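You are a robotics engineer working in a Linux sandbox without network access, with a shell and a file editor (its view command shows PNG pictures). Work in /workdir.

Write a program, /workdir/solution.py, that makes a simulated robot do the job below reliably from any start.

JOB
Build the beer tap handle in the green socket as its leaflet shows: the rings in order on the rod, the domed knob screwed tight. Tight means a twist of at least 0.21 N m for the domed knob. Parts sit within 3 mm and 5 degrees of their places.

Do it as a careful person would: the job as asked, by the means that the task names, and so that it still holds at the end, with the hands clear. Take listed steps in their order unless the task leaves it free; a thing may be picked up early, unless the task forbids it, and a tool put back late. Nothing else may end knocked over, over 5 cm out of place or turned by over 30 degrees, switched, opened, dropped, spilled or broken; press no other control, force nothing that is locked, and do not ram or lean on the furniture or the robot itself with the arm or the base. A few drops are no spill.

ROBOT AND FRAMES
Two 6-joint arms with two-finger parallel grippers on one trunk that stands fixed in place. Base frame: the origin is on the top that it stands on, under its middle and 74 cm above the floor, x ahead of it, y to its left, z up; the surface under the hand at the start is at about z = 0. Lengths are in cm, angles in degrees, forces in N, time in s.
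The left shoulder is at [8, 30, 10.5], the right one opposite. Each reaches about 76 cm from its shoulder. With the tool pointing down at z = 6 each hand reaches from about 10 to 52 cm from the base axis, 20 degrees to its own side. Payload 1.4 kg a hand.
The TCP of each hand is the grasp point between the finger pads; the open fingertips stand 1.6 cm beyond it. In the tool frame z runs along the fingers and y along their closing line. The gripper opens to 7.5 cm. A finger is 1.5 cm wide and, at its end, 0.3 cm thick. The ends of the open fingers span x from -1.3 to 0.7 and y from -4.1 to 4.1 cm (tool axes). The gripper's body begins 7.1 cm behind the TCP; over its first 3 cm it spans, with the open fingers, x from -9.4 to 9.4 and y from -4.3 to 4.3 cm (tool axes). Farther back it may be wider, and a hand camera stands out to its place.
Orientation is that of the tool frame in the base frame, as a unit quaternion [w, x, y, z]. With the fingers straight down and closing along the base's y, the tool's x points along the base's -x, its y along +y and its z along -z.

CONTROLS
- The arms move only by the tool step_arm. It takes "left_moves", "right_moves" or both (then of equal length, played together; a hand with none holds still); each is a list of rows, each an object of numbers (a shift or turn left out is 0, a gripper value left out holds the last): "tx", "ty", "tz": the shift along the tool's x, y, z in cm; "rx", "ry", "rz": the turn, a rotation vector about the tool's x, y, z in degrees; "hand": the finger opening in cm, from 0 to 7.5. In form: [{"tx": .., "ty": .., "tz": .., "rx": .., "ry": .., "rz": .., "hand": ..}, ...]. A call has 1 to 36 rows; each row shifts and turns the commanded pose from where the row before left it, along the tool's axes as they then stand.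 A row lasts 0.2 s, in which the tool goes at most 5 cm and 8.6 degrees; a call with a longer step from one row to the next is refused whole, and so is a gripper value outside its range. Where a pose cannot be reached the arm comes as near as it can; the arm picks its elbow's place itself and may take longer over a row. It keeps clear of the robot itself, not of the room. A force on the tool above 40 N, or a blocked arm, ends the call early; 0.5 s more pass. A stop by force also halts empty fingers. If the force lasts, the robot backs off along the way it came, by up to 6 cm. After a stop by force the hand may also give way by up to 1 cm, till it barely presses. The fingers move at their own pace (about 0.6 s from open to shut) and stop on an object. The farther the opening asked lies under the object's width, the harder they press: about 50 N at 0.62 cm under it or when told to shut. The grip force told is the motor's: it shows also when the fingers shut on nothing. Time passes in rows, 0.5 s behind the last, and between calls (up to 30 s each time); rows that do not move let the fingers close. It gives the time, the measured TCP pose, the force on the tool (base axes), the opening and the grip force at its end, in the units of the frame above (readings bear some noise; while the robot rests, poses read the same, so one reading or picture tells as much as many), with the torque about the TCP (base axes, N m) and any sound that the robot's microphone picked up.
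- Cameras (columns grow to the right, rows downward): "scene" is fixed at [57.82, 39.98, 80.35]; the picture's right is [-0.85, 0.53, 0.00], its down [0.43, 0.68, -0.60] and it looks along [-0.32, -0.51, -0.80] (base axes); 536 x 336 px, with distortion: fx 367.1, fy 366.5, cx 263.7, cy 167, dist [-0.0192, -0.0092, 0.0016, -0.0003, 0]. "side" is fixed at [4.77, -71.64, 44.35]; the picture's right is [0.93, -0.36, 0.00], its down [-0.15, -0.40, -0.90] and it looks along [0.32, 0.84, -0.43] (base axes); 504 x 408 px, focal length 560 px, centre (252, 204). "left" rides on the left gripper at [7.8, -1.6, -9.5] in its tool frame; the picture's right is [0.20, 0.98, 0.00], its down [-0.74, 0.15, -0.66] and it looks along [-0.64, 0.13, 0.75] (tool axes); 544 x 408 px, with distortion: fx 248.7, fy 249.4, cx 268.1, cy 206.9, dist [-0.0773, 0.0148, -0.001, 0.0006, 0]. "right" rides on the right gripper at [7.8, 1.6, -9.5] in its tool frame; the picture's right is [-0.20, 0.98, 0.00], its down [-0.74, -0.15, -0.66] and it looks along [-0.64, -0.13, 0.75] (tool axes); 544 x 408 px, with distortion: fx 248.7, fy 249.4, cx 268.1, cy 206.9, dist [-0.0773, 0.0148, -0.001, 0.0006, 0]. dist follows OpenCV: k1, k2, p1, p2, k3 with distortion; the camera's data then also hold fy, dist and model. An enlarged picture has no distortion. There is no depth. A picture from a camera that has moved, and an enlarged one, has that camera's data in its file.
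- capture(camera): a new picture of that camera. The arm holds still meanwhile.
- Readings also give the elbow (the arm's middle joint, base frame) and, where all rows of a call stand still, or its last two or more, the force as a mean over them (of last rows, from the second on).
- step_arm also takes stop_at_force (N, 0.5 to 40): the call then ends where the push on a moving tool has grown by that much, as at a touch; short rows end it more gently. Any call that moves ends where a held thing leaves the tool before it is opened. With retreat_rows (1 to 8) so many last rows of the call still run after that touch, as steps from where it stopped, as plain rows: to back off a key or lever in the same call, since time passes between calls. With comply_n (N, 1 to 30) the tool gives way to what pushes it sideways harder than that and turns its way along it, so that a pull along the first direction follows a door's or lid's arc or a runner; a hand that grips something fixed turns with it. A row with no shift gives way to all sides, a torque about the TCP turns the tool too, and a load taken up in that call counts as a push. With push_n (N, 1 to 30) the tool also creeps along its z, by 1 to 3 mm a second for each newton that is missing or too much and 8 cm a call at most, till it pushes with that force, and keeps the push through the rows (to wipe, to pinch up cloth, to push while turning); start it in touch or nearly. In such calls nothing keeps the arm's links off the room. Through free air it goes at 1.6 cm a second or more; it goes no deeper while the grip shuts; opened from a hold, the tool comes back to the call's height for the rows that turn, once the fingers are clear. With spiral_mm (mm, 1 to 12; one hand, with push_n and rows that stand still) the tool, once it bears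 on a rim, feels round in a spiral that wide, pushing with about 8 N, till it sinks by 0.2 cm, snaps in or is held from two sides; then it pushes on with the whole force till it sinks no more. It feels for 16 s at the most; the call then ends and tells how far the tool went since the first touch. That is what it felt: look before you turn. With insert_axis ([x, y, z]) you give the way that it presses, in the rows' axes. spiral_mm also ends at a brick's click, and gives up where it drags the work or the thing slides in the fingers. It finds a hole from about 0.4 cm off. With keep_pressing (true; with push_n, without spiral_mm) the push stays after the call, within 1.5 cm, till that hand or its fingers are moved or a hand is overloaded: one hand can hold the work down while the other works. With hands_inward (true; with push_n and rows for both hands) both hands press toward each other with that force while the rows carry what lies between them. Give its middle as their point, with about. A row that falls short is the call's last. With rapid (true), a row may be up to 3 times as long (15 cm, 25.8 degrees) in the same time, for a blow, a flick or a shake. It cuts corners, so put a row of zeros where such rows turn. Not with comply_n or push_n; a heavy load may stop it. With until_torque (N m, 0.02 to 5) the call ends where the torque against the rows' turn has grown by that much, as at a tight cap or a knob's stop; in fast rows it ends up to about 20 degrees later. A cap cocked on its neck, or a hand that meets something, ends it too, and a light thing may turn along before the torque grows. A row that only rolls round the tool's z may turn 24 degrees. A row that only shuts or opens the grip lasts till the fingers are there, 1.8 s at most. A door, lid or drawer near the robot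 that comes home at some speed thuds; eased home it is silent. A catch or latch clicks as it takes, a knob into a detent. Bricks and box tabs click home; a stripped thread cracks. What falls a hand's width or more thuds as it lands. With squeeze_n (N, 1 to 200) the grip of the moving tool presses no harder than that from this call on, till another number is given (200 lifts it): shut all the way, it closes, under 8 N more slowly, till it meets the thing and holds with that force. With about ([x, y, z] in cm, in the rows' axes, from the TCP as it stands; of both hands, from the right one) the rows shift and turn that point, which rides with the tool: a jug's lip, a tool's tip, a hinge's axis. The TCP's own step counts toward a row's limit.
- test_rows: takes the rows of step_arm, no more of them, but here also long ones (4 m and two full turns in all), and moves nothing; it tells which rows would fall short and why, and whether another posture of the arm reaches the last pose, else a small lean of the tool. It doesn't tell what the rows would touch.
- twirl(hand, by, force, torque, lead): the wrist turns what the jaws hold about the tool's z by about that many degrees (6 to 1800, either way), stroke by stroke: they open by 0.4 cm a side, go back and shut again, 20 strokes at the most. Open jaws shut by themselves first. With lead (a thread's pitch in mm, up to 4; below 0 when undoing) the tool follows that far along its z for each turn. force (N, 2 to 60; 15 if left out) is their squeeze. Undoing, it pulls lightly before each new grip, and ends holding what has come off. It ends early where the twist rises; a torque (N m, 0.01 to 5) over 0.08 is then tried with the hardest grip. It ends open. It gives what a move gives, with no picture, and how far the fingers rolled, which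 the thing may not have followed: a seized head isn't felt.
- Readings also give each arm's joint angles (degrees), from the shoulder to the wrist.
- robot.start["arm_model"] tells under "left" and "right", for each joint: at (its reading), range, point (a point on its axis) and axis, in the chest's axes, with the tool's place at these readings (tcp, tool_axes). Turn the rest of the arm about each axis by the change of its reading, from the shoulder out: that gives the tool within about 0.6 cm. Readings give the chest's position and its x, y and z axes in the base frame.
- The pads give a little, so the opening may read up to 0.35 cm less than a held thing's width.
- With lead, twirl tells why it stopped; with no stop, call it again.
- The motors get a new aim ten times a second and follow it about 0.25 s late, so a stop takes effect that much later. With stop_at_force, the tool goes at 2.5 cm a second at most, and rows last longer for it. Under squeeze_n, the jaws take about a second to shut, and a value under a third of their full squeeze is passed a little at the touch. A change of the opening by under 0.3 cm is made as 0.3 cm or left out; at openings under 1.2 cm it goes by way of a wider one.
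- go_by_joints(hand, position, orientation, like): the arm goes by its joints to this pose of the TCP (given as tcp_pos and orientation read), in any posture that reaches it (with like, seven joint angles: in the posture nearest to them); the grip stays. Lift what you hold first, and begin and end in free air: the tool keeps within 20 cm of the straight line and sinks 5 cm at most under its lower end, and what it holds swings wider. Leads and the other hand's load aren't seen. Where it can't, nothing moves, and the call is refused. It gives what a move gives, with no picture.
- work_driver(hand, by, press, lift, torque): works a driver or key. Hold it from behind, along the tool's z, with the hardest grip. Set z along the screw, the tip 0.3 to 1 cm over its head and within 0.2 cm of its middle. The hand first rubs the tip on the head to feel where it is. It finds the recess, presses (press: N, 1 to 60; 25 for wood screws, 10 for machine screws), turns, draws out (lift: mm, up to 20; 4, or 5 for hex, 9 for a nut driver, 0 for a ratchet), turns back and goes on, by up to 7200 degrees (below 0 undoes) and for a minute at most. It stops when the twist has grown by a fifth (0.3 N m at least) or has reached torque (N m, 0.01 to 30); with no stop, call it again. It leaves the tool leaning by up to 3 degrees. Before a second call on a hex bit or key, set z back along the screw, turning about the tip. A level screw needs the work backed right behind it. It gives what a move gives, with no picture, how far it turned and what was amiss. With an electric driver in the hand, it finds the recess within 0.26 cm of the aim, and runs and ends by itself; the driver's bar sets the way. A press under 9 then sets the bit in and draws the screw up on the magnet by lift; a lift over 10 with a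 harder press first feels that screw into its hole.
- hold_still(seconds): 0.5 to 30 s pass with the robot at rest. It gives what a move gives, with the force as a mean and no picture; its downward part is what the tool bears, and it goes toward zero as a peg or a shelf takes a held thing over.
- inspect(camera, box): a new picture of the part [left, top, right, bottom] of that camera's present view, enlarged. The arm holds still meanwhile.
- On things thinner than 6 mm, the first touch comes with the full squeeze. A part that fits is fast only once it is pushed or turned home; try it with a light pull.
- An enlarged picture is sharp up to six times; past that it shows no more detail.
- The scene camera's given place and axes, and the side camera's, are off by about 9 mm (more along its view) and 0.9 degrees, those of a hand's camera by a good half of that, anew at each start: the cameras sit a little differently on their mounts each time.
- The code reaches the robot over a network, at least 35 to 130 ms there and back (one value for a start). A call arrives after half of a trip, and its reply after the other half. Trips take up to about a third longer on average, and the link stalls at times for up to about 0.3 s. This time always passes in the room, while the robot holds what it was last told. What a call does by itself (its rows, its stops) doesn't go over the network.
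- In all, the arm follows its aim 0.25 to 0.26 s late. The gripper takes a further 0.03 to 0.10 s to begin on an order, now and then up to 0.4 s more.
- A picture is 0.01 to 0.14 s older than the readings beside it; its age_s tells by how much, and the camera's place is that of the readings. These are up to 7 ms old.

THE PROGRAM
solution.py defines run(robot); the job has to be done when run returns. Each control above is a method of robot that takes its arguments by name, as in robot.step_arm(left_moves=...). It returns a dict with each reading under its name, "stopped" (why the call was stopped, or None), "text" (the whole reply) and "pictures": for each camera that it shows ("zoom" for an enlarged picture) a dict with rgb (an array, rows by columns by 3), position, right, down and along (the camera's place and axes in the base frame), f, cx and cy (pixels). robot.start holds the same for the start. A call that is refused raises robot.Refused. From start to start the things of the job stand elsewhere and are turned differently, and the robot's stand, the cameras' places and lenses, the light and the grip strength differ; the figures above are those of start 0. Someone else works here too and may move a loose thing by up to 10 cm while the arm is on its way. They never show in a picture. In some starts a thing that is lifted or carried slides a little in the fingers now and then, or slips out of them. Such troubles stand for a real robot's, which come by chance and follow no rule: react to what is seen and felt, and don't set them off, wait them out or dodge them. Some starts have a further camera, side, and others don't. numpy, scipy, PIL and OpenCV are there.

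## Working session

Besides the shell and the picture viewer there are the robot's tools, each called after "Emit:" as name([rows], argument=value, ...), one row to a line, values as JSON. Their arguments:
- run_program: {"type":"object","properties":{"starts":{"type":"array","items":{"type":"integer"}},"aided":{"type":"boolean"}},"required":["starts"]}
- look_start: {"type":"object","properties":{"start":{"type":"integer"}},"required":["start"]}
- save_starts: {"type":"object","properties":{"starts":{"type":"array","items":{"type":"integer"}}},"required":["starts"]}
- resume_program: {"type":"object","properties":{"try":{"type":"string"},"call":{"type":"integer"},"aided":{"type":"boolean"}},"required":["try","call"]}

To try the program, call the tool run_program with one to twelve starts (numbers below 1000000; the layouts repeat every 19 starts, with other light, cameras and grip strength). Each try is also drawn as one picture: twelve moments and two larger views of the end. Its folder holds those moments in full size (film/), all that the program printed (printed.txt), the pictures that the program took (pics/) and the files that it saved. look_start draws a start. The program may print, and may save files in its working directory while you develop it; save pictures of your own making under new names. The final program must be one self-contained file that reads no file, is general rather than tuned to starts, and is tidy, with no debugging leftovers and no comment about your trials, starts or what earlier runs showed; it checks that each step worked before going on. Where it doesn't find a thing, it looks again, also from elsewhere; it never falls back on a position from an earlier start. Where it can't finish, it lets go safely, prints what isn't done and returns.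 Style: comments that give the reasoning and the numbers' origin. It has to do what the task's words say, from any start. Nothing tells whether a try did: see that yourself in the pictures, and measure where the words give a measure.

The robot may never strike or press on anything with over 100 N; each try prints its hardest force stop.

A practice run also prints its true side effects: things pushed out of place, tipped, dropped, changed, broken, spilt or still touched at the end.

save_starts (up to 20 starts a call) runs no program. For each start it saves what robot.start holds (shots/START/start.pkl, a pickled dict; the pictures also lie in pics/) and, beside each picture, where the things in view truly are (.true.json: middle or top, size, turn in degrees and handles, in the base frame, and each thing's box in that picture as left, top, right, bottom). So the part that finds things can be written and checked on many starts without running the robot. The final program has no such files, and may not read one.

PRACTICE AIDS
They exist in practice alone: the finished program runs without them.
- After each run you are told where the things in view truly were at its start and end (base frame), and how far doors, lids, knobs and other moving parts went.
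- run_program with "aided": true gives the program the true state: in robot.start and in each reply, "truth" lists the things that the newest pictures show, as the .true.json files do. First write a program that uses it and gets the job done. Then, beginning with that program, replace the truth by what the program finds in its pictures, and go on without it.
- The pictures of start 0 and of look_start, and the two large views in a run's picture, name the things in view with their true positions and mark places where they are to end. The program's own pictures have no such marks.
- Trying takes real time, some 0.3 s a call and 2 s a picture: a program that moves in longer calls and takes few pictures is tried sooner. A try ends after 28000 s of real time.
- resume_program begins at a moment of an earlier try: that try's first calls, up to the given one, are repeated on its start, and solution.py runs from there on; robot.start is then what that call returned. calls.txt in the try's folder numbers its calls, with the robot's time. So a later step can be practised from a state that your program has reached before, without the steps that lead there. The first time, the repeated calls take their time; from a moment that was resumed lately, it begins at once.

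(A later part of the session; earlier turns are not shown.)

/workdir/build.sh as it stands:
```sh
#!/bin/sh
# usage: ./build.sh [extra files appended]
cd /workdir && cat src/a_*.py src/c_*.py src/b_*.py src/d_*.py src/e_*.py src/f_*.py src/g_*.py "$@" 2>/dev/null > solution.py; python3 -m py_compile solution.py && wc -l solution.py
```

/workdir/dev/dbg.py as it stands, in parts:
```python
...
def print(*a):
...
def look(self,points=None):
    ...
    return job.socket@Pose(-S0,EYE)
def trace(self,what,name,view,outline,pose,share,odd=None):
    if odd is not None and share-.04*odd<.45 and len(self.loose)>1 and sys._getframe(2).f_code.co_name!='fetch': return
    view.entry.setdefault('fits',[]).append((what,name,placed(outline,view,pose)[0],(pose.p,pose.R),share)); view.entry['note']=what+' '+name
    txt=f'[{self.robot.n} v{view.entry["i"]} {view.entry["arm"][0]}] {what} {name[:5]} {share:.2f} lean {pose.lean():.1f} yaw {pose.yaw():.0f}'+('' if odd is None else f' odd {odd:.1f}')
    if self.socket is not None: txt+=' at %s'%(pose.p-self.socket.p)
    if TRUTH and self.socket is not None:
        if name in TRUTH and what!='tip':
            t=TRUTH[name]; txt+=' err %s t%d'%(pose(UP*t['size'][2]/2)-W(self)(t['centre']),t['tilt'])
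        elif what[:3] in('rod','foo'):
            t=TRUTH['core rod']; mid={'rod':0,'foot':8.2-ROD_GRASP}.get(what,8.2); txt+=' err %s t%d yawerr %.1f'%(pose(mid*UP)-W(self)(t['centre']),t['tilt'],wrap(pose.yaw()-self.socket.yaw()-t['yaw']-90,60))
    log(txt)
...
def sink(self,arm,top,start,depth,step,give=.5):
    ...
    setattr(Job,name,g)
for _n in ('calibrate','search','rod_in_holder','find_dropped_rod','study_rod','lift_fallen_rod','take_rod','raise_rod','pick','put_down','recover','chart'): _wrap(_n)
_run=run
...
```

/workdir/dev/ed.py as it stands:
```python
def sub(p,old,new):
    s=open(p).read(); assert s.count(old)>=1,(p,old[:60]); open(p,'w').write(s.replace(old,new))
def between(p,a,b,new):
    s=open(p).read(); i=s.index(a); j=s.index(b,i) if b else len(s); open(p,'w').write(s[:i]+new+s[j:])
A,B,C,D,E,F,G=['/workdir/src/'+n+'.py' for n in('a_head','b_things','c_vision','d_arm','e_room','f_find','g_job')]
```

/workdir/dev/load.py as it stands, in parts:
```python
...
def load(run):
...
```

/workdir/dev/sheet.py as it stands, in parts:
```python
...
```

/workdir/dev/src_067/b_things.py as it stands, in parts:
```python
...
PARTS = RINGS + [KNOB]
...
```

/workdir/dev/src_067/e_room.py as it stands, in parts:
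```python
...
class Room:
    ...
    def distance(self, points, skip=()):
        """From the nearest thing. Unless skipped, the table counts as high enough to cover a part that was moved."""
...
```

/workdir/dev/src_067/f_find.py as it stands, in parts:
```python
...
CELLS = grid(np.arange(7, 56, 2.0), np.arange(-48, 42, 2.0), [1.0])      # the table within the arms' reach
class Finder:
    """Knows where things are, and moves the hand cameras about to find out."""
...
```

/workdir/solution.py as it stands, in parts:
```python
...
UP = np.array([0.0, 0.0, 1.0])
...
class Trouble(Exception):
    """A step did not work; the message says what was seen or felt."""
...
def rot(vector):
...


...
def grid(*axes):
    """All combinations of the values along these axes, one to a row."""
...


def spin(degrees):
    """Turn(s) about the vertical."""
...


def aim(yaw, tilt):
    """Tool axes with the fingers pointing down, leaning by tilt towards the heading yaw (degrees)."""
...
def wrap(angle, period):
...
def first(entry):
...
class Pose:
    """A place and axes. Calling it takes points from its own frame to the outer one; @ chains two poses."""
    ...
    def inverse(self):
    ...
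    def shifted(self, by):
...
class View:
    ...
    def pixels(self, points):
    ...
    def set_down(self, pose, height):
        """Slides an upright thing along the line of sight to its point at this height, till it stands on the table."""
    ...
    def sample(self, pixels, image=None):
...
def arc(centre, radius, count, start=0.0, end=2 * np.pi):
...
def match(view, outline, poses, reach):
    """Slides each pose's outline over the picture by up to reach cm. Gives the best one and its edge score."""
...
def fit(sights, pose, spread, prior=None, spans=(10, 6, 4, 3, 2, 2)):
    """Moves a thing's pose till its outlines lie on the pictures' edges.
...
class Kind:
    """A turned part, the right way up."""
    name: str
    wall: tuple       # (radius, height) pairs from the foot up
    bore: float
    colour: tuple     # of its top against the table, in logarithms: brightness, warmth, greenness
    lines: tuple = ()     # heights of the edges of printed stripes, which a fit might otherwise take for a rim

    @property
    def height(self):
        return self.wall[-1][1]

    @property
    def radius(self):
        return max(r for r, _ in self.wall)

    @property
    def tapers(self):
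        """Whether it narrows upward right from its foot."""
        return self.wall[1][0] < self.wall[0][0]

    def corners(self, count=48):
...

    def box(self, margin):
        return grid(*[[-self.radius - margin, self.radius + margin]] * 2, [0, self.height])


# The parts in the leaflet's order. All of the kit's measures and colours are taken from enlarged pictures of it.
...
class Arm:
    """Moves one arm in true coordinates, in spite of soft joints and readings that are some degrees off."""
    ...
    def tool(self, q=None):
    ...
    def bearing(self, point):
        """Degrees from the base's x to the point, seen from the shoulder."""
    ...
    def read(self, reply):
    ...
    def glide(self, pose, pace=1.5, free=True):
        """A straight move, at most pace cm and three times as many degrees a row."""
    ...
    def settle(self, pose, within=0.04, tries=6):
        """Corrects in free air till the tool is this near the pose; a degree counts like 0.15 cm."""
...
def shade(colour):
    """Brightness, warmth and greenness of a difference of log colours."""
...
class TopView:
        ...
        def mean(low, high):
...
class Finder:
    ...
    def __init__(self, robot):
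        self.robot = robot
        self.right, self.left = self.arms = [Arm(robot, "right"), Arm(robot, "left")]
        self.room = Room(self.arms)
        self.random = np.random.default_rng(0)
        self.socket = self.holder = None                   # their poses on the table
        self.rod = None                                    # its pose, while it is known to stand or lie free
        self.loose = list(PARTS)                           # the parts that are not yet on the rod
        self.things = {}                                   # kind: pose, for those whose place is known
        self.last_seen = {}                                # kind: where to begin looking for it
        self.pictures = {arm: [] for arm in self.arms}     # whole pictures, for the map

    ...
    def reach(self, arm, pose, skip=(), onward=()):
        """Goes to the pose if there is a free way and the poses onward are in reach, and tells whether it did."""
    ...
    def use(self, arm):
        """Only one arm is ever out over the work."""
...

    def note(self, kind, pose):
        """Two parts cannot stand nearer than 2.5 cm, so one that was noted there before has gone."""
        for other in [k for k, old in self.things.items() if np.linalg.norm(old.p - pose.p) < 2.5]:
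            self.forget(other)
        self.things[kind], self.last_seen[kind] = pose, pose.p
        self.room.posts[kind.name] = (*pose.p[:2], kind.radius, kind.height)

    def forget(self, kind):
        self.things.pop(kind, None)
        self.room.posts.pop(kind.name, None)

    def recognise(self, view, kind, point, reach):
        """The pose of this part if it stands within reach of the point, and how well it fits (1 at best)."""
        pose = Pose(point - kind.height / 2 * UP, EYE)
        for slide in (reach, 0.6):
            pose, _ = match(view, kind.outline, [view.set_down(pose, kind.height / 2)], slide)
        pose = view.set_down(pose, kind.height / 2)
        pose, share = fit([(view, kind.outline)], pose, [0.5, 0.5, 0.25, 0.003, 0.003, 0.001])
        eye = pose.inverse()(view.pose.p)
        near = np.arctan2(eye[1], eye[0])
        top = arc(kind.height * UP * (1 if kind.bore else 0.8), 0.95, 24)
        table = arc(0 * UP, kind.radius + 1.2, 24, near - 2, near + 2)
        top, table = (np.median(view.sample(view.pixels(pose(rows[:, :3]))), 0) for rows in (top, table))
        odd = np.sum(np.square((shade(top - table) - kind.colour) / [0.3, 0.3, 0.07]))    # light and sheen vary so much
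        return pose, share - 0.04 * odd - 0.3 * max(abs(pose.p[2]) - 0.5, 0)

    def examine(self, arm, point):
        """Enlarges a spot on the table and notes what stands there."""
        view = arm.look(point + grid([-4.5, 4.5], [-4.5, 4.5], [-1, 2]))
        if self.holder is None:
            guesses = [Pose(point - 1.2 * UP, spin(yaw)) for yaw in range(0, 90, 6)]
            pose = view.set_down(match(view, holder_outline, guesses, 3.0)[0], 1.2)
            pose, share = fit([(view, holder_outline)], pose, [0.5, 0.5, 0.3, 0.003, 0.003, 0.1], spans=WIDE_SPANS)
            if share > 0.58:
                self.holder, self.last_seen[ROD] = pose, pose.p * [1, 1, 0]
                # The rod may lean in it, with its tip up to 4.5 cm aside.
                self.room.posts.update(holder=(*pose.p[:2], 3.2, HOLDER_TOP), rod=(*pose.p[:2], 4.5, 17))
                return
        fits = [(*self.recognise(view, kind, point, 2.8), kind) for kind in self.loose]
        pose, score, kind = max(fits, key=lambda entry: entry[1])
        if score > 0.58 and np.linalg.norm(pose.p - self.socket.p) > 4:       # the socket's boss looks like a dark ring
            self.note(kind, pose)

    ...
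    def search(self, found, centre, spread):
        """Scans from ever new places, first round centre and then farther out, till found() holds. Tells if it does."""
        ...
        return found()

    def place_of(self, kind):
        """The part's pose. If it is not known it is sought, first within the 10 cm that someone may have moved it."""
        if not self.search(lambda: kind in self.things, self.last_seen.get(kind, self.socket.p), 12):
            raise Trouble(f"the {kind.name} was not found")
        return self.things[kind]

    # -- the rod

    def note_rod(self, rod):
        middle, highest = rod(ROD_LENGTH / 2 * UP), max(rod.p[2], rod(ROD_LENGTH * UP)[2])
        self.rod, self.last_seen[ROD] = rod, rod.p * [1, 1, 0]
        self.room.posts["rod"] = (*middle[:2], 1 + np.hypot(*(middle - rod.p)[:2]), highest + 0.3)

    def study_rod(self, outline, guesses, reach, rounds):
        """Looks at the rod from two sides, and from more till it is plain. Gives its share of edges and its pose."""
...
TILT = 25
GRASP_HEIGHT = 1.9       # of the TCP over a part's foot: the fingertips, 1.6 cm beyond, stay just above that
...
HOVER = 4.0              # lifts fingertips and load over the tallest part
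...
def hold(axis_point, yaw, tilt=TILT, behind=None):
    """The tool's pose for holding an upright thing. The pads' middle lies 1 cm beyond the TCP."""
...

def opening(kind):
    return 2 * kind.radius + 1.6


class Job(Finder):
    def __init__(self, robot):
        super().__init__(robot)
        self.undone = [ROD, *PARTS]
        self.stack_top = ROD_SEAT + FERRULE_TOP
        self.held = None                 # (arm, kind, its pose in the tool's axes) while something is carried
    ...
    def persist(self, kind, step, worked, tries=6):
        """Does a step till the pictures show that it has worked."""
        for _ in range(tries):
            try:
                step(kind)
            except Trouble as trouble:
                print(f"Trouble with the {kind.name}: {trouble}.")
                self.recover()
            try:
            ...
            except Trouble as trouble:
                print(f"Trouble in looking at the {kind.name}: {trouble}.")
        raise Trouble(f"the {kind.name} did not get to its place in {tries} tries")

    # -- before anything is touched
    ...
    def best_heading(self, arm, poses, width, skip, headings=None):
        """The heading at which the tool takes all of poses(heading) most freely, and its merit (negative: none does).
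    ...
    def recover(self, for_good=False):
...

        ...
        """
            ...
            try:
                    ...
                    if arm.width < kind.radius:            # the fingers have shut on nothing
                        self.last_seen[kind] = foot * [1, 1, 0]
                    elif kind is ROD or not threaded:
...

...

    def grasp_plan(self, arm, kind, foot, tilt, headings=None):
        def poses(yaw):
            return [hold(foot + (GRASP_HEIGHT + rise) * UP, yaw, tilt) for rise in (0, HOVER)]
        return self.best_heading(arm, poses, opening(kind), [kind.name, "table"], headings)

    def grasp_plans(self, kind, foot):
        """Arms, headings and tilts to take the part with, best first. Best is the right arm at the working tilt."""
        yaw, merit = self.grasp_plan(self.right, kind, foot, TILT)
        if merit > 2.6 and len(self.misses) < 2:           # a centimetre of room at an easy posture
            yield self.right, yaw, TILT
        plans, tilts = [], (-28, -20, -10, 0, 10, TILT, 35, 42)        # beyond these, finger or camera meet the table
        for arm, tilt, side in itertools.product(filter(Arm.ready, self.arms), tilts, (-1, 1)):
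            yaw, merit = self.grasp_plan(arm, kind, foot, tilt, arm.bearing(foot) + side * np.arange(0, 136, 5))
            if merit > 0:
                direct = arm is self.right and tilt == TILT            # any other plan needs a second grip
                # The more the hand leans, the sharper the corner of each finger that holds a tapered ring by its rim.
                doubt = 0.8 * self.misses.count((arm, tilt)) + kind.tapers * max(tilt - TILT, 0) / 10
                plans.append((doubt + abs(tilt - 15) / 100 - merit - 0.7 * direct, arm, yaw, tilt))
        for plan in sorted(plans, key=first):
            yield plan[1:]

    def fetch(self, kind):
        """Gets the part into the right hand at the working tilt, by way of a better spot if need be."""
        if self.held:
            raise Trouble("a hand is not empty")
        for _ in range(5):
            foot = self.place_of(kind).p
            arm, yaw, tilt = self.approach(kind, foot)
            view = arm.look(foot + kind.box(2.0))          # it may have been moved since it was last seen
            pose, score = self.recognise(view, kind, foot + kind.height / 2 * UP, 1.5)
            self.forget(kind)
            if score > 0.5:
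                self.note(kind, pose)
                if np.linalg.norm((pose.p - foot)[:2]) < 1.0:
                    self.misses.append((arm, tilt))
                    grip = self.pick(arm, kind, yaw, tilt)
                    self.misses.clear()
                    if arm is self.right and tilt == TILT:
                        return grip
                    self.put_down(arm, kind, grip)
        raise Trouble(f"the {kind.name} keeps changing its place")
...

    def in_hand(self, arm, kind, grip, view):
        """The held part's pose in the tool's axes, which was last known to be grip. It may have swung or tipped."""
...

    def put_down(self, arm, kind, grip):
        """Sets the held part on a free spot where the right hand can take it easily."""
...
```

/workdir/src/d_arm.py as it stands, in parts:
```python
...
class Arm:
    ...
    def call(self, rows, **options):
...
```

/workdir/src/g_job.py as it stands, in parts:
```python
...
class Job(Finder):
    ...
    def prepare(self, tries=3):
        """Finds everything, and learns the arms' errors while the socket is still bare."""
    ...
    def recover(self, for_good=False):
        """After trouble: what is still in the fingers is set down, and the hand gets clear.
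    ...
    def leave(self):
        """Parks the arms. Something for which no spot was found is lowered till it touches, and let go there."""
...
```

```bash
cd /workdir && diff -r src dev/src_067 && cat > /tmp/e1.py <<'EOF'
exec(open('/workdir/dev/ed.py').read())
sub(B,'''    lines: tuple = ()     # heights of the edges of printed stripes, which a fit might otherwise take for a rim

''','''    lines: tuple = ()     # heights of the edges of printed stripes, which a fit might otherwise take for a rim
    lean, rise, yaws = 0, 0, (0,)        # see Fallen

    @property
    def part(self):
        return self

''')
sub(B,'''    def box(self, margin):
        return grid(*[[-self.radius - margin, self.radius + margin]] * 2, [0, self.height])

''','''    def patch(self):
        """Points on its top, between bore and rim, that show its colour."""
        return arc(self.height * UP * (1 if self.bore else 0.8), 0.95, 24)[:, :3]

    def box(self, margin):
        return grid(*[[-self.radius - margin, self.radius + margin]] * 2, [0, self.height])

    def fallen(self):
        """The other ways in which it can come to rest. The two ends look much alike, so each is tried on its own."""
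        (foot, _), (top, length) = self.wall[:2]
        lean = 90 + np.degrees(np.arctan2(foot - top, length))
        on_its_side = [Fallen(self, lean, range(start, start + 180, 15)) for start in (0, 180)]
        return on_its_side + ([Fallen(self, 180)] if self.bore else [])        # the knob rolls off its dome


class Fallen:
    """Stands in for the Kind of a part whose top leans towards x by some degrees. Its yaw is sought among yaws.

    The origin lies on the table under the middle of the widest circle, by which the fingers hold it.
    """
    tapers = False

    def __init__(self, part, lean, yaws=(0,)):
        self.part, self.lean, self.yaws = part, lean, yaws
        self.name, self.radius, self.colour = part.name, part.radius, part.colour
        waist, turn = np.mean([z for r, z in part.wall if r == part.radius]) * UP, rot([0, np.radians(lean), 0])
        heights = ((part.corners() - waist) @ turn.T)[:, 2]
        self.seat = Pose(-turn @ waist - heights.min() * UP, turn)             # the pose of the part itself
        self.height = np.ptp(heights)
        self.rise = max(-heights.min() - 1, 0)                                 # how much higher it is gripped

    def corners(self, count=48):
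        return self.seat(self.part.corners(count))

    def outline(self, eye):
        rows = self.part.outline(self.seat.inverse()(eye))
        return np.c_[self.seat(rows[:, :3]), rows[:, 3:] @ self.seat.R.T]

    def patch(self):
        return self.seat(arc(self.part.height / 2 * UP, 0.95, 24)[:, :3]) * [1, 1, 0] + 0.9 * self.height * UP

    def box(self, margin):
        corners = self.corners(8)
        return grid(*np.c_[corners.min(0) - [margin, margin, 0], corners.max(0) + [margin, margin, 0]])

''')
sub(F,'''        self.things = {}                                   # kind: pose, for those whose place is known
        self.last_seen = {}                                # kind: where to begin looking for it
''','''        self.things = {}                                   # part: (how it rests, pose), for those whose place is known
        self.last_seen = {}                                # part: where to begin looking for it
        self.lost = None                                   # a part that has gone astray, and may have fallen over
''')
between(F,'    def note(self, kind, pose):','    def examine','''    def note(self, kind, pose):
        """Two parts cannot stand nearer than 2.5 cm, so one that was noted there before has gone."""
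        for other, old in list(self.things.values()):
            if np.linalg.norm(old.p - pose.p) < 2.5:
                self.forget(other)
        self.things[kind.part], self.last_seen[kind.part] = (kind, pose), pose.p
        self.room.posts[kind.name] = (*pose.p[:2], kind.radius, kind.height)

    def forget(self, kind):
        self.things.pop(kind.part, None)
        self.room.posts.pop(kind.name, None)

    def recognise(self, view, kind, point, reach):
        """How well this kind fits (1 at best) within reach of the point, and its pose there."""
        middle = kind.height / 2
        guesses = [view.set_down(Pose(point - middle * UP, spin(yaw)), middle) for yaw in kind.yaws]
        for slide in (reach, 0.6):
            guesses = [view.set_down(match(view, kind.outline, guesses, slide)[0], middle)]
        spread = [0.5, 0.5, 0.25, 0.003, 0.003, 0.15 if len(kind.yaws) > 1 else 0.001]
        pose, share = fit([(view, kind.outline)], guesses[0], spread)
        eye = pose.inverse()(view.pose.p)
        near = np.arctan2(eye[1], eye[0])
        table = arc(0 * UP, kind.radius + 1.2, 24, near - 2, near + 2)[:, :3]
        top, table = (np.median(view.sample(view.pixels(pose(points))), 0) for points in (kind.patch(), table))
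        odd = np.sum(np.square((shade(top - table) - kind.colour) / [0.3, 0.3, 0.07]))    # light and sheen vary so much
        self.trace("recognise", kind.name, view, kind.outline, pose, share, odd, kind.lean)
        # Upside down, a ring's outline differs by as little as 1.5 mm, so a fallen part has to fit clearly better.
        return share - 0.04 * odd - 0.3 * max(abs(pose.p[2]) - 0.5, 0) - 0.05 * bool(kind.lean), pose

    def identify(self, view, parts, point, reach):
        """The score, pose and kind of that one of these parts which fits best."""
        kinds = parts + (self.lost.fallen() if self.lost in parts else [])
        return max([(*self.recognise(view, kind, point, reach), kind) for kind in kinds], key=first)

''')
sub(F,'''        fits = [(*self.recognise(view, kind, point, 2.8), kind) for kind in self.loose]
        pose, score, kind = max(fits, key=lambda entry: entry[1])
''','''        score, pose, kind = self.identify(view, self.loose, point, 2.8)
''')
between(F,'    def place_of(self, kind):','    # -- the rod','''    def place_of(self, part):
        """How the part rests, and its pose. If need be it is sought, first within the 10 cm that someone may move it."""
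        if not self.search(lambda: part in self.things, self.last_seen.get(part, self.socket.p), 12):
            raise Trouble(f"the {part.name} was not found")
        return self.things[part]

''')
sub(G,'''                print(f"Trouble in looking at the {kind.name}: {trouble}.")
''','''                print(f"Trouble in looking at the {kind.name}: {trouble}.")
            self.lost = kind
''')
sub(G,'self.last_seen[kind] = foot * [1, 1, 0]','self.last_seen[kind.part] = foot * [1, 1, 0]')
sub(G,'''def opening(kind):
    return 2 * kind.radius + 1.6
''','''def opening(kind):
    return 2 * kind.radius + 1.6


def stroke(kind, place, yaw, tilt):
    """The change of tilt that turns a fallen part, so gripped, towards upright till camera or finger near the table."""
    forward = tilt < 6 if kind.lean == 180 else abs(wrap(yaw - place.yaw(), 360)) < 90
    return (48 if forward else -36) - tilt
''')
between(G,'    def grasp_plan(self, arm','    def in_hand','''    def grasp_plan(self, arm, kind, foot, tilt, headings=None):
        def poses(yaw):
            return [hold(foot + (GRASP_HEIGHT + kind.rise + rise) * UP, yaw, tilt) for rise in (0, HOVER)]
        return self.best_heading(arm, poses, opening(kind), [kind.name, "table"], headings)

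    def grasp_plans(self, kind, place):
        """Arms, headings and tilts to take the part with, best first. Best is the right arm at the working tilt."""
        yaw, merit = self.grasp_plan(self.right, kind, place.p, TILT)
        if merit > 2.6 and len(self.misses) < 2 and not kind.lean:     # a centimetre of room at an easy posture
            yield self.right, yaw, TILT
        plans, tilts = [], (-28, -20, -10, 0, 10, TILT, 35, 42)        # beyond these, finger or camera meet the table
        for arm, tilt, side in itertools.product(filter(Arm.ready, self.arms), tilts, (-1, 1)):
            headings = arm.bearing(place.p) + side * np.arange(0, 136, 5)
            if kind.lean % 180:                                        # on its side, it is taken across its axis
                headings = [place.yaw() + 90 + 90 * side]
            yaw, merit = self.grasp_plan(arm, kind, place.p, tilt, headings)
            if merit > 0:
                direct = arm is self.right and tilt == TILT            # any other plan needs a second grip
                merit += abs(stroke(kind, place, yaw, tilt)) / 15 if kind.lean else 0.7 * direct
                # The more the hand leans, the sharper the corner of each finger that holds a tapered ring by its rim.
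                doubt = 0.8 * self.misses.count((arm, tilt)) + kind.tapers * max(tilt - TILT, 0) / 10
                plans.append((doubt + abs(tilt - 15) / 100 - merit, arm, yaw, tilt))
        for plan in sorted(plans, key=first):
            yield plan[1:]

    def fetch(self, part):
        """Gets the part into the right hand, upright and at the working tilt, by way of other spots if need be."""
        if self.held:
            raise Trouble("a hand is not empty")
        for _ in range(8):
            kind, place = self.place_of(part)
            arm, yaw, tilt = self.approach(kind, place)
            view = arm.look(place(kind.box(2.0)))          # it may have been moved since it was last seen
            score, pose, seen = self.identify(view, [part], place(kind.height / 2 * UP), 1.5)
            self.forget(part)
            if score < 0.5:
                continue
            self.note(seen, pose)
            turned = wrap(pose.yaw() - place.yaw(), 360)
            if seen.lean != kind.lean or abs(turned) > 15 or np.linalg.norm((pose.p - place.p)[:2]) > 1.0:
                continue
            self.misses.append((arm, tilt))
            grip = self.pick(arm, seen, pose.p, yaw + turned, tilt)
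            self.misses.clear()
            if kind.lean:
                self.tip_up(arm, seen, grip, stroke(kind, place, yaw, tilt))
            elif arm is self.right and tilt == TILT:
                return grip
            else:
                self.put_down(arm, part, grip)
        raise Trouble(f"the {part.name} keeps changing its place")

    def approach(self, kind, place):
        """Hovers over the part by the best plan that has a free way, and gives that plan."""
        for arm, yaw, tilt in self.grasp_plans(kind, place):
            hover, grasp = (hold(place.p + (GRASP_HEIGHT + kind.rise + rise) * UP, yaw, tilt) for rise in (HOVER, 0))
            self.use(arm)
            arm.grip(opening(kind))
            if self.reach(arm, hover, onward=[grasp]):
                return arm, yaw, tilt
        self.forget(kind)
        raise Trouble(f"no free grasp on the {kind.name}")

    def pick(self, arm, kind, foot, yaw, tilt):
        """Takes the part off the table and gives its pose in the tool's axes."""
        # A ring that narrows upward is only safe by its lowest rim. So the fingertips press on the table, their
        # lowest corners square to the ring's middle, and squeeze no harder than it takes to drag them shut.
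        corner = aim(0, tilt) @ [np.interp(tilt, [-20, 20], [-0.75, 0.5]), 0, 1.6]
        above = hold(foot + (GRASP_HEIGHT + kind.rise + 0.5) * UP, yaw, tilt, corner[0] - 0.14 if kind.tapers else None)
        arm.glide(above, 1.0)
        arm.settle(above, 0.07, 4)
        sunk = self.sink(arm, above, 0.5, 1.8 if kind.tapers else 0.5, 0.3, 0.45)
        for lag in (0.7, 0.85, 1.0, 1.15) if kind.tapers else ():      # till the push shows above the joints' friction
            if arm.force[2] < 10.5:
                arm.glide(above.shifted(-(sunk + lag) * UP), free=False)
        grip = arm.tool().inverse() @ Pose(foot, spin(yaw))
        self.forget(kind)
        for squeeze in (12, 17, 24) if kind.tapers else (40,):
            if arm.width > 2 * kind.radius + 0.05:
                arm.grip(0, squeeze)
        self.held, self.threaded = (arm, kind, grip), None
        arm.glide(above.shifted((HOVER - 0.3) * UP), 1.0)
        if not kind.lean:
            return self.in_hand(arm, kind, grip, arm.look((arm.tool() @ grip)(kind.box(0.8))))
        if arm.width < 1.4 * kind.radius:                  # a fallen part is only set down again, which is done by feel
            raise Trouble(f"the {kind.name} is not in the fingers")
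        return grip

    def tip_up(self, arm, kind, grip, degrees):
        """Sets a fallen part down turned by these degrees, from where it topples onto its side or onto its foot."""
        before = Fallen(kind.part, np.copysign(kind.lean, degrees))
        after = Fallen(kind.part, before.lean - degrees)
        grip = grip @ before.seat @ after.seat.inverse()
        arm.load, self.held = grip(after.corners(8)), (arm, after, grip)
        self.put_down(arm, after, grip)
        self.forget(kind)

''')
EOF
python3 /tmp/e1.py && python3 - <<'EOF'
exec(open('/workdir/dev/ed.py').read())
P='/workdir/dev/dbg.py'
sub(P,"def trace(self,what,name,view,outline,pose,share,odd=None):","def trace(self,what,name,view,outline,pose,share,odd=None,lean=0):")
sub(P,"sys._getframe(2).f_code.co_name!='fetch': return","'fetch' not in [sys._getframe(i).f_code.co_name for i in (3,4)]: return\n    if lean: what+='/%d'%lean")
sub(P,"'put_down','recover'","'put_down','tip_up','recover'")
EOF
python3 final.py; grep -n "self.lost\|\.things\|last_seen" solution.py
```

```text
line 1274 121         """How the part rests, and its pose. If need be it i
1997 lines
1061:        self.things = {}                                   # part: (how it rests, pose), for those whose place is known
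1062:        self.last_seen = {}                                # part: where to begin looking for it
1063:        self.lost = None                                   # a part that has gone astray, and may have fallen over
1184:        for other, old in list(self.things.values()):
1187:        self.things[kind.part], self.last_seen[kind.part] = (kind, pose), pose.p
1191:        self.things.pop(kind.part, None)
1212:        kinds = parts + (self.lost.fallen() if self.lost in parts else [])
1223:                self.holder, self.last_seen[ROD] = pose, pose.p * [1, 1, 0]
1275:        if not self.search(lambda: part in self.things, self.last_seen.get(part, self.socket.p), 12):
1277:        return self.things[part]
1283:        self.rod, self.last_seen[ROD] = rod, rod.p * [1, 1, 0]
1318:        arm, centre = self.right, self.last_seen[ROD]
1399:            self.lost = kind
1436:        self.search(lambda: len(self.things) == len(PARTS), self.socket.p, 25)
1512:                        self.last_seen[kind.part] = foot * [1, 1, 0]
1544:        grip, self.last_seen[ROD] = arm.tool().inverse() @ rod, rod.p * [1, 1, 0]
1678:                self.room.posts["rod"], self.last_seen[ROD] = (*hole.p[:2], 0.6, TIP_HEIGHT), hole.p
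1914:        if kind in self.things:
```

```bash
cd /workdir && cat dev/load.py dev/offjob.py | head -90; ls runs/*/log.pkl | tail -40 | tr '\n' ' '; nproc; cat dev/show.py | head -40
```

```text
import glob,pickle,sys,time
sys.path.insert(0,'/workdir/dev')
from sheet import sheet
for f in sorted(glob.glob('/workdir/src/[ac]_*.py'))+sorted(glob.glob('/workdir/src/[bdefg]_*.py')): exec(compile(open(f).read(),f,'exec'))
np.set_printoptions(precision=2,suppress=True,linewidth=170)
def mkview(e):
    v=View(dict(rgb=e['rgb'],position=e['pose'][0],right=e['pose'][1][:,0],down=e['pose'][1][:,1],along=e['pose'][1][:,2],f=e['f'][0],fy=e['f'][1],cx=e['c'][0]+.5,cy=e['c'][1]+.5,dist=e['dist']))
    v.hidden=np.unpackbits(e['hidden'])[:v.hidden.size].reshape(v.hidden.shape); v.q=e['q']; v.e=e; return v
def load(run):
    D=pickle.load(open(glob.glob(f'/workdir/runs/{run}/log.pkl')[0],'rb'))
    D['views']=[mkview(e) for e in D['log'] if e['kind']=='view']; D['S']=Pose(*D['socket']) if D['socket'] else None
    return D
def draw(v,P,im=None,col=(0,255,255)):
    im=v.rgb.copy() if im is None else im
    for u in v.pixels(P):
        if 0<=u[0]<im.shape[1]-1 and 0<=u[1]<im.shape[0]-1: im[int(round(u[1])),int(round(u[0]))]=col
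    return im
def pfit(curves,x0,sig,spans=(10,8,6,4,3,2,2)):
    x=np.array(x0,float); xp=x.copy(); sig=np.array(sig,float)
    pix=lambda x:np.vstack([v.pixels(r[:,:3]) for v,r in curves(x)])
    for span in spans:
        N=[];G=[];W=[]
        for v,r in curves(x):
            uv,n=v.normals(r[:,:3],r[:,3:]); g,w=v.edges(uv,n,span); N.append(n);G.append(g);W.append(w)
        N=np.vstack(N);G=np.concatenate(G);W=np.concatenate(W); u0=pix(x)
        J=np.array([((pix(x+np.eye(len(x))[i]*1e-5)-u0)*N).sum(1)/1e-5 for i in range(len(x))]).T; d=np.zeros(len(x))
        for it in range(8):
            w=W/(1+((J@d-G)/max(.5,span/4))**2)**2; H=J.T@(J*w[:,None])+np.diag(1/sig**2); d=np.linalg.solve(H,J.T@(w*G)-(x-xp)/sig**2)
        x=x+d
    return x,np.mean((np.abs(J@d-G)<1)&(W>.2)),np.sqrt(np.diag(np.linalg.inv(H)))
def world(D):
    rod=[t for t in D['start']['truth'] if t['name']=='core rod'][0]
    S0=(np.round((np.array(rod['centre'])-[3,3,0])/5)*5+[3-5.5,3+12,0])*[1,1,0]
    return D['S']@Pose(-S0,EYE)
exec(open('/workdir/dev/load.py').read())
class R: pass
def offjob(run):
    D=load(run); r=R(); r.start=D['start']; j=Job(r); j.socket=D['S']; j.room.map=np.float32(D['map']); j.room.least_height=2.4
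    for a in j.arms:
        a.errors=D['arms'][a.name]['errors']; a.tcp_in_camera=D['arms'][a.name]['tcp']; a.sightings=[0]*5
    W=world(D); T={t['name']:t for t in D['start']['truth']}
    j.room.posts.update({k:v for k,v in D['posts'].items() if k in('plate','boss','holder','rod','stack')})
    for k in PARTS:
        if k.name in T: j.note(k,Pose(W(T[k.name]['centre'])*[1,1,0],EYE))
    return j,D
runs/032_start97/log.pkl runs/032_start98/log.pkl runs/032_start99/log.pkl runs/033_start103/log.pkl runs/034_start97/log.pkl runs/035_start100/log.pkl runs/036_start105/log.pkl runs/037_start97/log.pkl runs/038_start97/log.pkl runs/039_start97/log.pkl runs/040_start103/log.pkl runs/041_start103/log.pkl runs/042_start97/log.pkl runs/043_start97/log.pkl runs/044_start98/log.pkl runs/045_start101/log.pkl runs/046_start102/log.pkl runs/047_start103/log.pkl runs/047_start109/log.pkl runs/047_start110/log.pkl runs/047_start99/log.pkl runs/048_start100/log.pkl runs/048_start104/log.pkl runs/048_start109/log.pkl runs/048_start97/log.pkl runs/049_start100/log.pkl runs/049_start104/log.pkl runs/049_start107/log.pkl runs/051_start112/log.pkl runs/056_start112/log.pkl runs/056_start119/log.pkl runs/056_start120/log.pkl runs/056_start121/log.pkl runs/057_start112/log.pkl runs/057_start118/log.pkl runs/058_start112/log.pkl runs/058_start118/log.pkl runs/060_start129/log.pkl runs/065_start129/log.pkl runs/066_start129/log.pkl 2
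# usage: show.py run:view ... ; draws fits
import sys
exec(open('/workdir/dev/load.py').read())
ims=[]; cache={}
for a in sys.argv[1:]:
    run,i=a.split(':'); run=run.replace('_','_start')
    D=cache.setdefault(run,None) or load(run); cache[run]=D
    v=D['views'][int(i)]; im=np.uint8(np.clip(255*(v.rgb/255.)**0.65,0,255))
    for f in v.e.get('fits',[]): im=draw(v,f[2],im)
    cv2.putText(im,a,(4,16),0,.55,(255,255,0),1)
    ims.append(cv2.resize(im,(544,408)))
while len(ims)%3: ims.append(0*ims[0])
im=np.vstack([np.hstack(ims[i:i+3]) for i in range(0,len(ims),3)])
cv2.imwrite('/workdir/pics/a.png',im[...,::-1])
```

```bash
cd /workdir && cat > dev/t71.py <<'EOF'
exec(open('/workdir/dev/load.py').read())
import collections
K={k.name:k for k in PARTS}; F=Finder.__new__(Finder); res=collections.defaultdict(list); t0=time.time()
for run in sys.argv[1:]:
    D=load(run)
    for v in D['views']:
        fits=[f for f in v.e.get('fits',[]) if f[0]=='recognise']
        if not fits: continue
        f=max(fits,key=lambda f:f[4])
        if f[4]<.62: continue
        k=K[f[1]]; p=f[3][0]*[1,1,0]+k.height/2*UP; d=np.linalg.norm(v.pose.p-p)
        if np.linalg.norm(p-D['S'].p)<4: continue
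        near=d<20
        s=[F.recognise(v,kk,p+np.random.normal(0,.3,3)*[1,1,0],1.5 if near else 2.8)[0] for kk in [k]+k.fallen()]
        if s[0]>.5: res[k.name,near].append((s[0],max(s[1:3]),s[3] if len(s)>3 else 0))
for key in sorted(res):
    a=np.array(res[key]); m=a[:,:1]-a[:,1:]
    print(key,len(a),'upright med %.2f min %.2f'%(np.median(a[:,0]),a[:,0].min()),'margin side med %.2f min %.2f'%(np.median(m[:,0]),m[:,0].min()),'down med %.2f min %.2f'%(np.median(m[:,1]),m[:,1].min()))
print(time.time()-t0)
EOF
python3 dev/t71.py 048_start100 048_start104 048_start109 048_start97 049_start107 056_start112 056_start119 056_start120 056_start121 057_start118 060_start129 047_start103 047_start110 047_start99
```

```text
('black ring', np.False_) 22 upright med 0.92 min 0.58 margin side med 0.62 min 0.09 down med 0.51 min 0.02
('black ring', np.True_) 14 upright med 0.92 min 0.88 margin side med 0.65 min 0.42 down med 0.45 min 0.40
('brown foot ring', np.False_) 16 upright med 0.94 min 0.68 margin side med 0.54 min 0.36 down med 0.61 min 0.50
('brown foot ring', np.True_) 16 upright med 0.94 min 0.83 margin side med 0.48 min 0.34 down med 0.56 min 0.44
('domed knob', np.False_) 34 upright med 0.92 min 0.55 margin side med 0.30 min -0.02 down med 0.92 min 0.55
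('domed knob', np.True_) 18 upright med 0.90 min 0.65 margin side med 0.27 min -0.01 down med 0.90 min 0.65
('label barrel', np.False_) 31 upright med 0.81 min 0.69 margin side med 0.55 min 0.42 down med 0.05 min 0.00
('label barrel', np.True_) 15 upright med 0.83 min 0.70 margin side med 0.55 min 0.51 down med 0.05 min 0.00
('oak shoulder ring', np.False_) 23 upright med 0.75 min 0.62 margin side med 0.48 min 0.31 down med 0.51 min 0.36
('oak shoulder ring', np.True_) 30 upright med 0.81 min 0.66 margin side med 0.58 min 0.48 down med 0.54 min 0.38
('pale ring', np.False_) 18 upright med 0.86 min 0.69 margin side med 0.55 min 0.33 down med 0.54 min 0.37
('pale ring', np.True_) 13 upright med 0.87 min 0.82 margin side med 0.53 min 0.34 down med 0.50 min 0.37
('red cone ring', np.False_) 18 upright med 0.90 min 0.77 margin side med 0.54 min 0.34 down med 0.63 min 0.35
('red cone ring', np.True_) 14 upright med 0.87 min 0.80 margin side med 0.58 min 0.30 down med 0.56 min 0.40
34.714171171188354
```

```bash
cd /workdir && cat > /tmp/e2.py <<'EOF'
exec(open('/workdir/dev/ed.py').read())
sub(B,'''        return on_its_side + ([Fallen(self, 180)] if self.bore else [])        # the knob rolls off its dome
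''','''        # The knob cannot rest on its dome, and the barrel has the same shape either way up.
        return on_its_side + ([Fallen(self, 180)] if foot != top else [])
''')
sub(F,'''        # Upside down, a ring's outline differs by as little as 1.5 mm, so a fallen part has to fit clearly better.
        return share - 0.04 * odd - 0.3 * max(abs(pose.p[2]) - 0.5, 0) - 0.05 * bool(kind.lean), pose
''','''        # The knob looks round from most sides, so a part has to fit clearly better to count as fallen.
        return share - 0.04 * odd - 0.3 * max(abs(pose.p[2]) - 0.5, 0) - 0.1 * bool(kind.lean), pose
''')
sub(F,'''"""How the part rests, and its pose. If need be it is sought, first within the 10 cm that someone may move it."""''','''"""How and where the part rests. If need be it is sought, first within the 10 cm that someone may move it."""''')
EOF
python3 /tmp/e2.py; cat > dev/exp_fall.py <<'EOF'

_stroke=stroke
def _drop(job,part):
    arm=job.right; job.fetch(part)
    spots=CELLS[(np.abs(np.linalg.norm(CELLS-arm.chain.points[0],axis=1)-36)<6)]
    free=np.minimum(job.room.distance(spots,['table']),9)+job.random.uniform(0,2,len(spots))
    for spot in spots[np.argsort(-free)[:60]]:
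        for z in (13,15):
            if job.reach(arm,hold(spot*[1,1,0]+z*UP,arm.bearing(spot)+job.random.uniform(-40,40),job.random.uniform(85,110)),['table']): break
        else: continue
        break
    else: print('no drop pose'); return job.put_down(*job.held)
    arm.grip(6); arm.call([{}]*10); job.held=None; arm.load=arm.load[:0]; job.last_seen[part]=spot*[1,1,0]; arm.rise(6)
def _state(job,part):
    kind,place=job.place_of(part); t=TRUTH.get(part.name,{})
    return kind,'%s/%d(t%s) at %s'%(part.name[:5],kind.lean,t.get('tilt'),place.p[:2].round())
def _run(robot):
    global stroke
    job=Job(robot); job.prepare(); _tip=job.tip_up; count=[]
    def tip(arm,kind,grip,degrees):
        count.append('%s%d:%+d'%(arm.name[0],kind.lean,degrees)); _tip(arm,kind,grip,degrees)
        if stroke is not _stroke: raise StopIteration
    job.tip_up=tip
    order=[PARTS[i] for i in np.random.default_rng(int(abs(job.socket.p[1])*1000)).permutation(7)]
    for n,part in enumerate(order):
        txt=''; count.clear(); job.lost=None
        try:
            _drop(job,part); job.lost=part
            kind,txt=_state(job,part)
            if kind.lean%180 and len(part.fallen())>2 and (n%2 or part.tapers):
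                stroke=lambda kind,place,yaw,tilt:(-36 if abs(wrap(yaw-place.yaw(),360))<90 else 48)-tilt
                def tip2(arm,kind,grip,degrees):
                    before=Fallen(part,-np.copysign(kind.lean,degrees)); after=Fallen(part,before.lean-degrees)
                    grip=grip@before.seat@after.seat.inverse(); arm.load,job.held=grip(after.corners(8)),(arm,after,grip)
                    job.put_down(arm,after,grip); job.forget(kind); raise StopIteration
                job.tip_up=tip2
                try: job.fetch(part)
                except StopIteration: pass
                finally: stroke=_stroke; job.tip_up=tip
                txt+=' -> '+_state(job,part)[1]
            for attempt in range(3):
                try: job.fetch(part); break
                except Trouble as e: txt+=' [%s]'%e; job.recover()
            else: raise Trouble('no')
            txt+=' %s held t%s'%(count,TRUTH.get(part.name,{}).get('tilt')); job.put_down(*job.held)
        except Trouble as e: txt+=' %s FAIL %s: %s'%(count,part.name,e); job.recover()
        print(txt)
    job.leave()
EOF
./build.sh dev/dbg.py dev/exp_fall.py
```

```text
2141 solution.py
```

Emit:
run_program(starts=[97,100], aided=true)

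```text
start 97: the program ran to its end; ended at 703 s after 620 calls; force stops 0; side effects: none; picture: runs/069_start97/film.png
truly, at the start (base frame, cm): core rod middle [38.0, -22.0, 8.6], turned -70.0 degrees; brown foot ring middle [20.4, -12.1, 1.1], turned 127.0 degrees; pale ring middle [28.6, -25.6, 0.8], turned 122.0 degrees; red cone ring middle [35.9, 11.0, 1.2], turned 153.0 degrees; black ring middle [20.7, -20.1, 0.8], turned 113.0 degrees; label barrel middle [41.9, -6.7, 1.5], turned -32.0 degrees; oak shoulder ring middle [18.9, 1.1, 0.8], turned -123.0 degrees; domed knob middle [31.2, 3.0, 1.6], turned -37.0 degrees; wide green sleeve middle [36.5, 24.0, 3.8], turned 90.0 degrees; red sleeve middle [29.5, 33.0, 3.8], turned 90.0 degrees; black thumb nut middle [32.5, 46.0, 12.5], turned -90.0 degrees; clamp washer middle [32.5, 46.0, 10.7], turned 90.0 degrees; worn sleeve middle [32.5, 46.0, 6.2], turned 90.0 degrees; leaflet middle [56.9, 46.0, 13.3], turned -90.0 degrees; pale slat middle [16.9, -45.5, 2.3], turned 0.0 degrees; handle peg middle [34.0, -58.3, 3.2], turned -90.0 degrees
truly, at the end (base frame, cm): core rod middle [38.0, -22.0, 8.6], turned -70.0 degrees; brown foot ring middle [28.2, -36.4, 1.1], turned 103.0 degrees; pale ring middle [28.6, -26.3, 0.8], turned 36.0 degrees; red cone ring middle [17.1, -9.7, 1.2], turned -97.0 degrees; black ring middle [7.9, 12.6, 0.8], turned -114.0 degrees; label barrel middle [42.3, -32.9, 1.5], turned -76.0 degrees; oak shoulder ring middle [19.8, 7.9, 0.8], turned -113.0 degrees; domed knob middle [31.7, 3.6, 1.6], turned -97.0 degrees; black thumb nut middle [32.5, 46.0, 12.5], turned -90.0 degrees; clamp washer middle [32.5, 46.0, 10.7], turned 90.0 degrees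; red sleeve middle [29.5, 33.0, 3.8], turned 90.0 degrees; worn sleeve middle [32.5, 46.0, 6.2], turned 90.0 degrees; pale slat middle [16.9, -45.5, 2.3], turned 0.0 degrees; wide green sleeve middle [36.5, 24.0, 3.8], turned 90.0 degrees; pale slat middle [16.9, -49.8, 2.3], turned 0.0 degrees; pale slat middle [16.9, -54.0, 2.3], turned 0.0 degrees
[187 191s] brown/84(t86) at [ 36. -27.] ['r84:-78'] held t0
[325 359s] red c/81(t81) at [19. -2.] -> red c/180(t180) at [13. -8.] ['l180:-78', 'l81:-46'] held t0
[400 448s] pale /84(t83) at [ 35. -32.] ['r84:-78'] held t0
[452 505s] oak s/0(t0) at [20.  8.] [] held t1
[524 586s] label/90(t90) at [ 38. -30.] ['r90:+58'] held t180
[571 641s] black/0(t0) at [ 8. 10.] [] held t0
[618 698s] domed/0(t0) at [23. -3.] [] held t1 cpu 38

start 100: the program ran to its end; ended at 762 s after 738 calls; force stops 0; side effects: none; picture: runs/069_start100/film.png
truly, at the start (base frame, cm): core rod middle [43.0, -26.8, 8.6], turned -74.0 degrees; brown foot ring middle [14.1, -23.7, 1.1], turned -120.0 degrees; pale ring middle [39.8, -34.9, 0.8], turned 119.0 degrees; red cone ring middle [47.6, -2.6, 1.2], turned 55.0 degrees; black ring middle [22.0, -20.2, 0.8], turned -109.0 degrees; label barrel middle [32.0, 0.5, 1.5], turned 171.0 degrees; oak shoulder ring middle [48.3, -29.1, 0.8], turned -97.0 degrees; domed knob middle [47.3, -17.3, 1.6], turned -35.0 degrees; red sleeve middle [34.5, 28.0, 3.8], turned 90.0 degrees; black thumb nut middle [37.5, 41.0, 12.5], turned -90.0 degrees; clamp washer middle [37.5, 41.0, 10.7], turned 90.0 degrees; worn sleeve middle [37.5, 41.0, 6.2], turned 90.0 degrees; wide green sleeve middle [41.5, 19.0, 3.8], turned 90.0 degrees; leaflet middle [61.9, 41.0, 13.3],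 turned -90.0 degrees; leaflet middle [62.4, -17.5, 13.3], turned -90.0 degrees; pale slat middle [21.9, -50.6, 2.3], turned 0.0 degrees
truly, at the end (base frame, cm): core rod middle [43.0, -26.9, 8.6], turned -74.0 degrees; brown foot ring middle [20.1, 10.3, 1.1], turned 88.0 degrees; pale ring middle [31.7, -36.8, 0.8], turned -162.0 degrees; red cone ring middle [30.4, -26.5, 1.2], turned -100.0 degrees; black ring middle [25.5, -4.1, 0.8], turned -51.0 degrees; label barrel middle [32.3, 5.8, 1.5], turned 177.0 degrees; oak shoulder ring middle [48.3, -29.1, 0.8], turned -97.0 degrees; domed knob middle [15.7, 0.4, 1.6], turned 160.0 degrees; black thumb nut middle [37.5, 41.0, 12.5], turned -90.0 degrees; clamp washer middle [37.5, 41.0, 10.7], turned 90.0 degrees; worn sleeve middle [37.5, 41.0, 6.2], turned 90.0 degrees; red sleeve middle [34.5, 28.0, 3.8], turned 90.0 degrees; pale slat middle [21.9, -50.6, 2.3], turned 0.0 degrees; pale slat middle [21.9, -54.8, 2.3], turned 0.0 degrees; wide green sleeve middle [41.5, 19.0, 3.8], turned 90.0 degrees; pale slat middle [21.9, -59.0, 2.3], turned 0.0 degrees
[263 227s]  [] FAIL label barrel: the label barrel is not seen in the fingers
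[349 324s] domed/90(t89) at [15. -2.] ['l90:-78'] held t0
[481 463s] pale /180(t180) at [ 32. -36.] ['r180:-78', 'r84:-61'] held t0
[614 613s] red c/81(t81) at [ 41. -36.] -> red c/180(t180) at [ 44. -38.] ['r180:-78', 'r81:+58'] held t0
[661 664s] black/0(t0) at [27. -2.] [] held t0
[666 669s]  [] FAIL oak shoulder ring: no free grasp on the oak shoulder ring
[736 756s] brown/0(t0) at [17. 11.] [] held t0 cpu 60
```

```bash
cd /workdir && grep -v "^   sink\|socket" runs/069_start100/trace.txt | awk '/\[2[0-9][0-9] /' | cut -c1-170 | head -40; echo; grep "label" runs/069_start97/trace.txt | cut -c1-170 | tail -22
```

```text
[202 v112 r] recognise oak s 0.48 lean 0.0 yaw -0 odd 0.2 at [ 11.7  -13.46   0.02] err [ 0.03 -0.07  0.02] t0
[208 v116 r] recognise label 0.92 lean 0.1 yaw -0 odd 0.0 at [-6.31 15.15  0.09] err [0.16 0.03 0.09] t0
[213 v119 r] recognise red c 0.87 lean 0.1 yaw -0 odd 0.2 at [ 9.24 12.78  0.  ] err [-0.05 -0.24  0.  ] t0
[214 v120 r] recognise domed 0.98 lean 0.0 yaw 0 odd 0.1 at [ 9.9  -1.85 -0.08] err [-0.02 -0.17 -0.08] t0
[215 v121 r] recognise black 0.47 lean 0.0 yaw -0 odd 0.5 at [ 0.93  1.52 -0.1 ] err [16.07  7.69 -0.15] t0
[216 v122 r] recognise oak s 0.60 lean 0.0 yaw -0 odd 0.2 at [ 11.57 -13.53  -0.07] err [-0.1  -0.14 -0.07] t0
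[218 v124 r] recognise label 0.74 lean 0.1 yaw -0 odd 0.0 at [-6.43 15.03 -0.04] err [ 0.04 -0.09 -0.04] t0
[219 v125 r] recognise label 0.78 lean 0.0 yaw -0 odd 0.0 at [-6.41 15.11 -0.06] err [ 0.06 -0.01 -0.06] t0
[220 181s] -- chart
[220 181s] -- calibrate right  5
[235 198s] -- search   12
[239 v132 r] recognise label 0.89 lean 0.1 yaw 0 odd 2.1 at [-6.48 15.01  0.04] err [-0.01 -0.11  0.04] t0
[239 203s] -- pick right label barrel  51 25
[248 v133 r] in hand label 0.47 lean 7.4 yaw 51 at [-7.16 14.29  3.21] err [-0.55 -0.83  1.  ] t0
[248 212s] -- recover
[250 214s] -- put_down right label barrel 
>>> [263 227s]  [] FAIL label barrel: the label barrel is not seen in the fingers
[263 227s] -- search   12
[267 v135 r] recognise domed 0.88 lean 0.0 yaw -0 odd 0.0 at [ 9.96 -1.87 -0.02] err [ 0.03 -0.19 -0.02] t0
[267 231s] -- pick right domed knob  19 25
[276 v136 r] in hand domed 0.84 lean 0.4 yaw 19 at [ 9.69 -1.86  3.6 ] err [-0.05 -0.08  0.1 ] t1
[281 253s] -- search   12
[285 v138 r] recognise domed 0.55 lean 0.0 yaw -0 odd 0.1 at [-22.95  12.53  -0.11] err [-0.01 -0.04 -0.11] t89
[285 v138 r] recognise/90 domed 1.00 lean 0.0 yaw 87 odd 0.1 at [-22.99  11.73  -0.12] err [-0.05 -0.84 -0.12] t89
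[288 258s] -- search   12
[294 v142 l] recognise domed 0.64 lean 0.0 yaw 0 odd 0.4 at [-23.36  11.87   0.03] err [-0.42 -0.7   0.03] t89
[294 v142 l] recognise/90 domed 0.89 lean 0.0 yaw 88 odd 0.6 at [-23.33  11.96  -0.14] err [-0.39 -0.61 -0.14] t89
[294 v142 l] recognise/90 domed 0.66 lean 0.0 yaw -93 odd 0.9 at [-23.32  12.26  -0.14] err [-0.38 -0.31 -0.14] t89
[294 269s] -- pick left domed knob  268 42

[70 v29 r] recognise label 0.85 lean 0.1 yaw -0 odd 0.0 at [ 9.14  3.8  -0.05] err [-0.1   0.09 -0.05] t0
[350 v101 r] recognise label 0.75 lean 0.0 yaw -0 odd 0.0 at [ 9.24  3.89 -0.03] err [-0.01  0.18 -0.03] t0
[456 v120 r] recognise label 0.80 lean 0.1 yaw -0 odd 0.2 at [9.23 3.47 0.03] err [-0.02 -0.24  0.03] t0
[456 510s] -- pick right label barrel  35 25
[465 v121 r] in hand label 0.85 lean 0.3 yaw 35 at [9.21 3.38 3.79] err [ 0.06 -0.21  0.09] t1
[474 v123 r] recognise/90 label 0.76 lean 0.1 yaw 140 odd 1.0 at [  5.84 -20.25   0.1 ] err [-0.15  0.01 -0.5 ] t90
[474 v123 r] recognise/90 label 0.77 lean 0.1 yaw -40 odd 1.0 at [  5.8  -20.26   0.13] err [-0.19 -0.   -0.47] t90
[479 v125 r] recognise label 0.24 lean 0.0 yaw 0 odd 0.0 at [  5.66 -20.13  -0.02] err [-0.33  0.13 -0.62] t90
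[479 v125 r] recognise/90 label 0.69 lean 0.0 yaw 139 odd 0.3 at [  5.76 -20.33   0.04] err [-0.24 -0.08 -0.56] t90
[479 v125 r] recognise/90 label 0.74 lean 0.0 yaw -41 odd 0.2 at [  5.72 -20.24   0.2 ] err [-0.28  0.01 -0.4 ] t90
[479 543s] -- pick right label barrel  -41 -10
[487 552s] -- tip_up right label barrel  58
[487 552s] -- put_down right label barrel 
[503 v129 r] recognise label 0.89 lean 0.1 yaw -0 odd 0.0 at [  8.17 -22.53   0.06] err [-0.13 -0.07  0.06] t180
[509 v132 r] recognise label 0.86 lean 0.1 yaw 0 odd 0.0 at [  8.18 -22.42   0.04] err [-0.12  0.04  0.04] t180
[509 v132 r] recognise/90 label 0.35 lean 0.0 yaw 90 odd 0.0 at [  7.48 -21.8    0.14] err [-0.81  0.66  0.14] t180
[509 v132 r] recognise/90 label 0.40 lean 0.0 yaw -90 odd 0.1 at [  7.44 -21.79   0.2 ] err [-0.85  0.67  0.2 ] t180
[509 573s] -- pick right label barrel  -3 25
[514 v133 r] in hand label 0.85 lean 0.6 yaw -3 at [  8.11 -22.45   4.18] err [-0.09 -0.09  0.08] t180
[514 578s] -- put_down right label barrel 
>>> [524 586s] label/90(t90) at [ 38. -30.] ['r90:+58'] held t180
```

```bash
cd /workdir && python3 dev/show.py 069_100:132 069_100:133 069_97:120 069_97:125 069_97:132 069_97:133
```

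```text
(no output)
```

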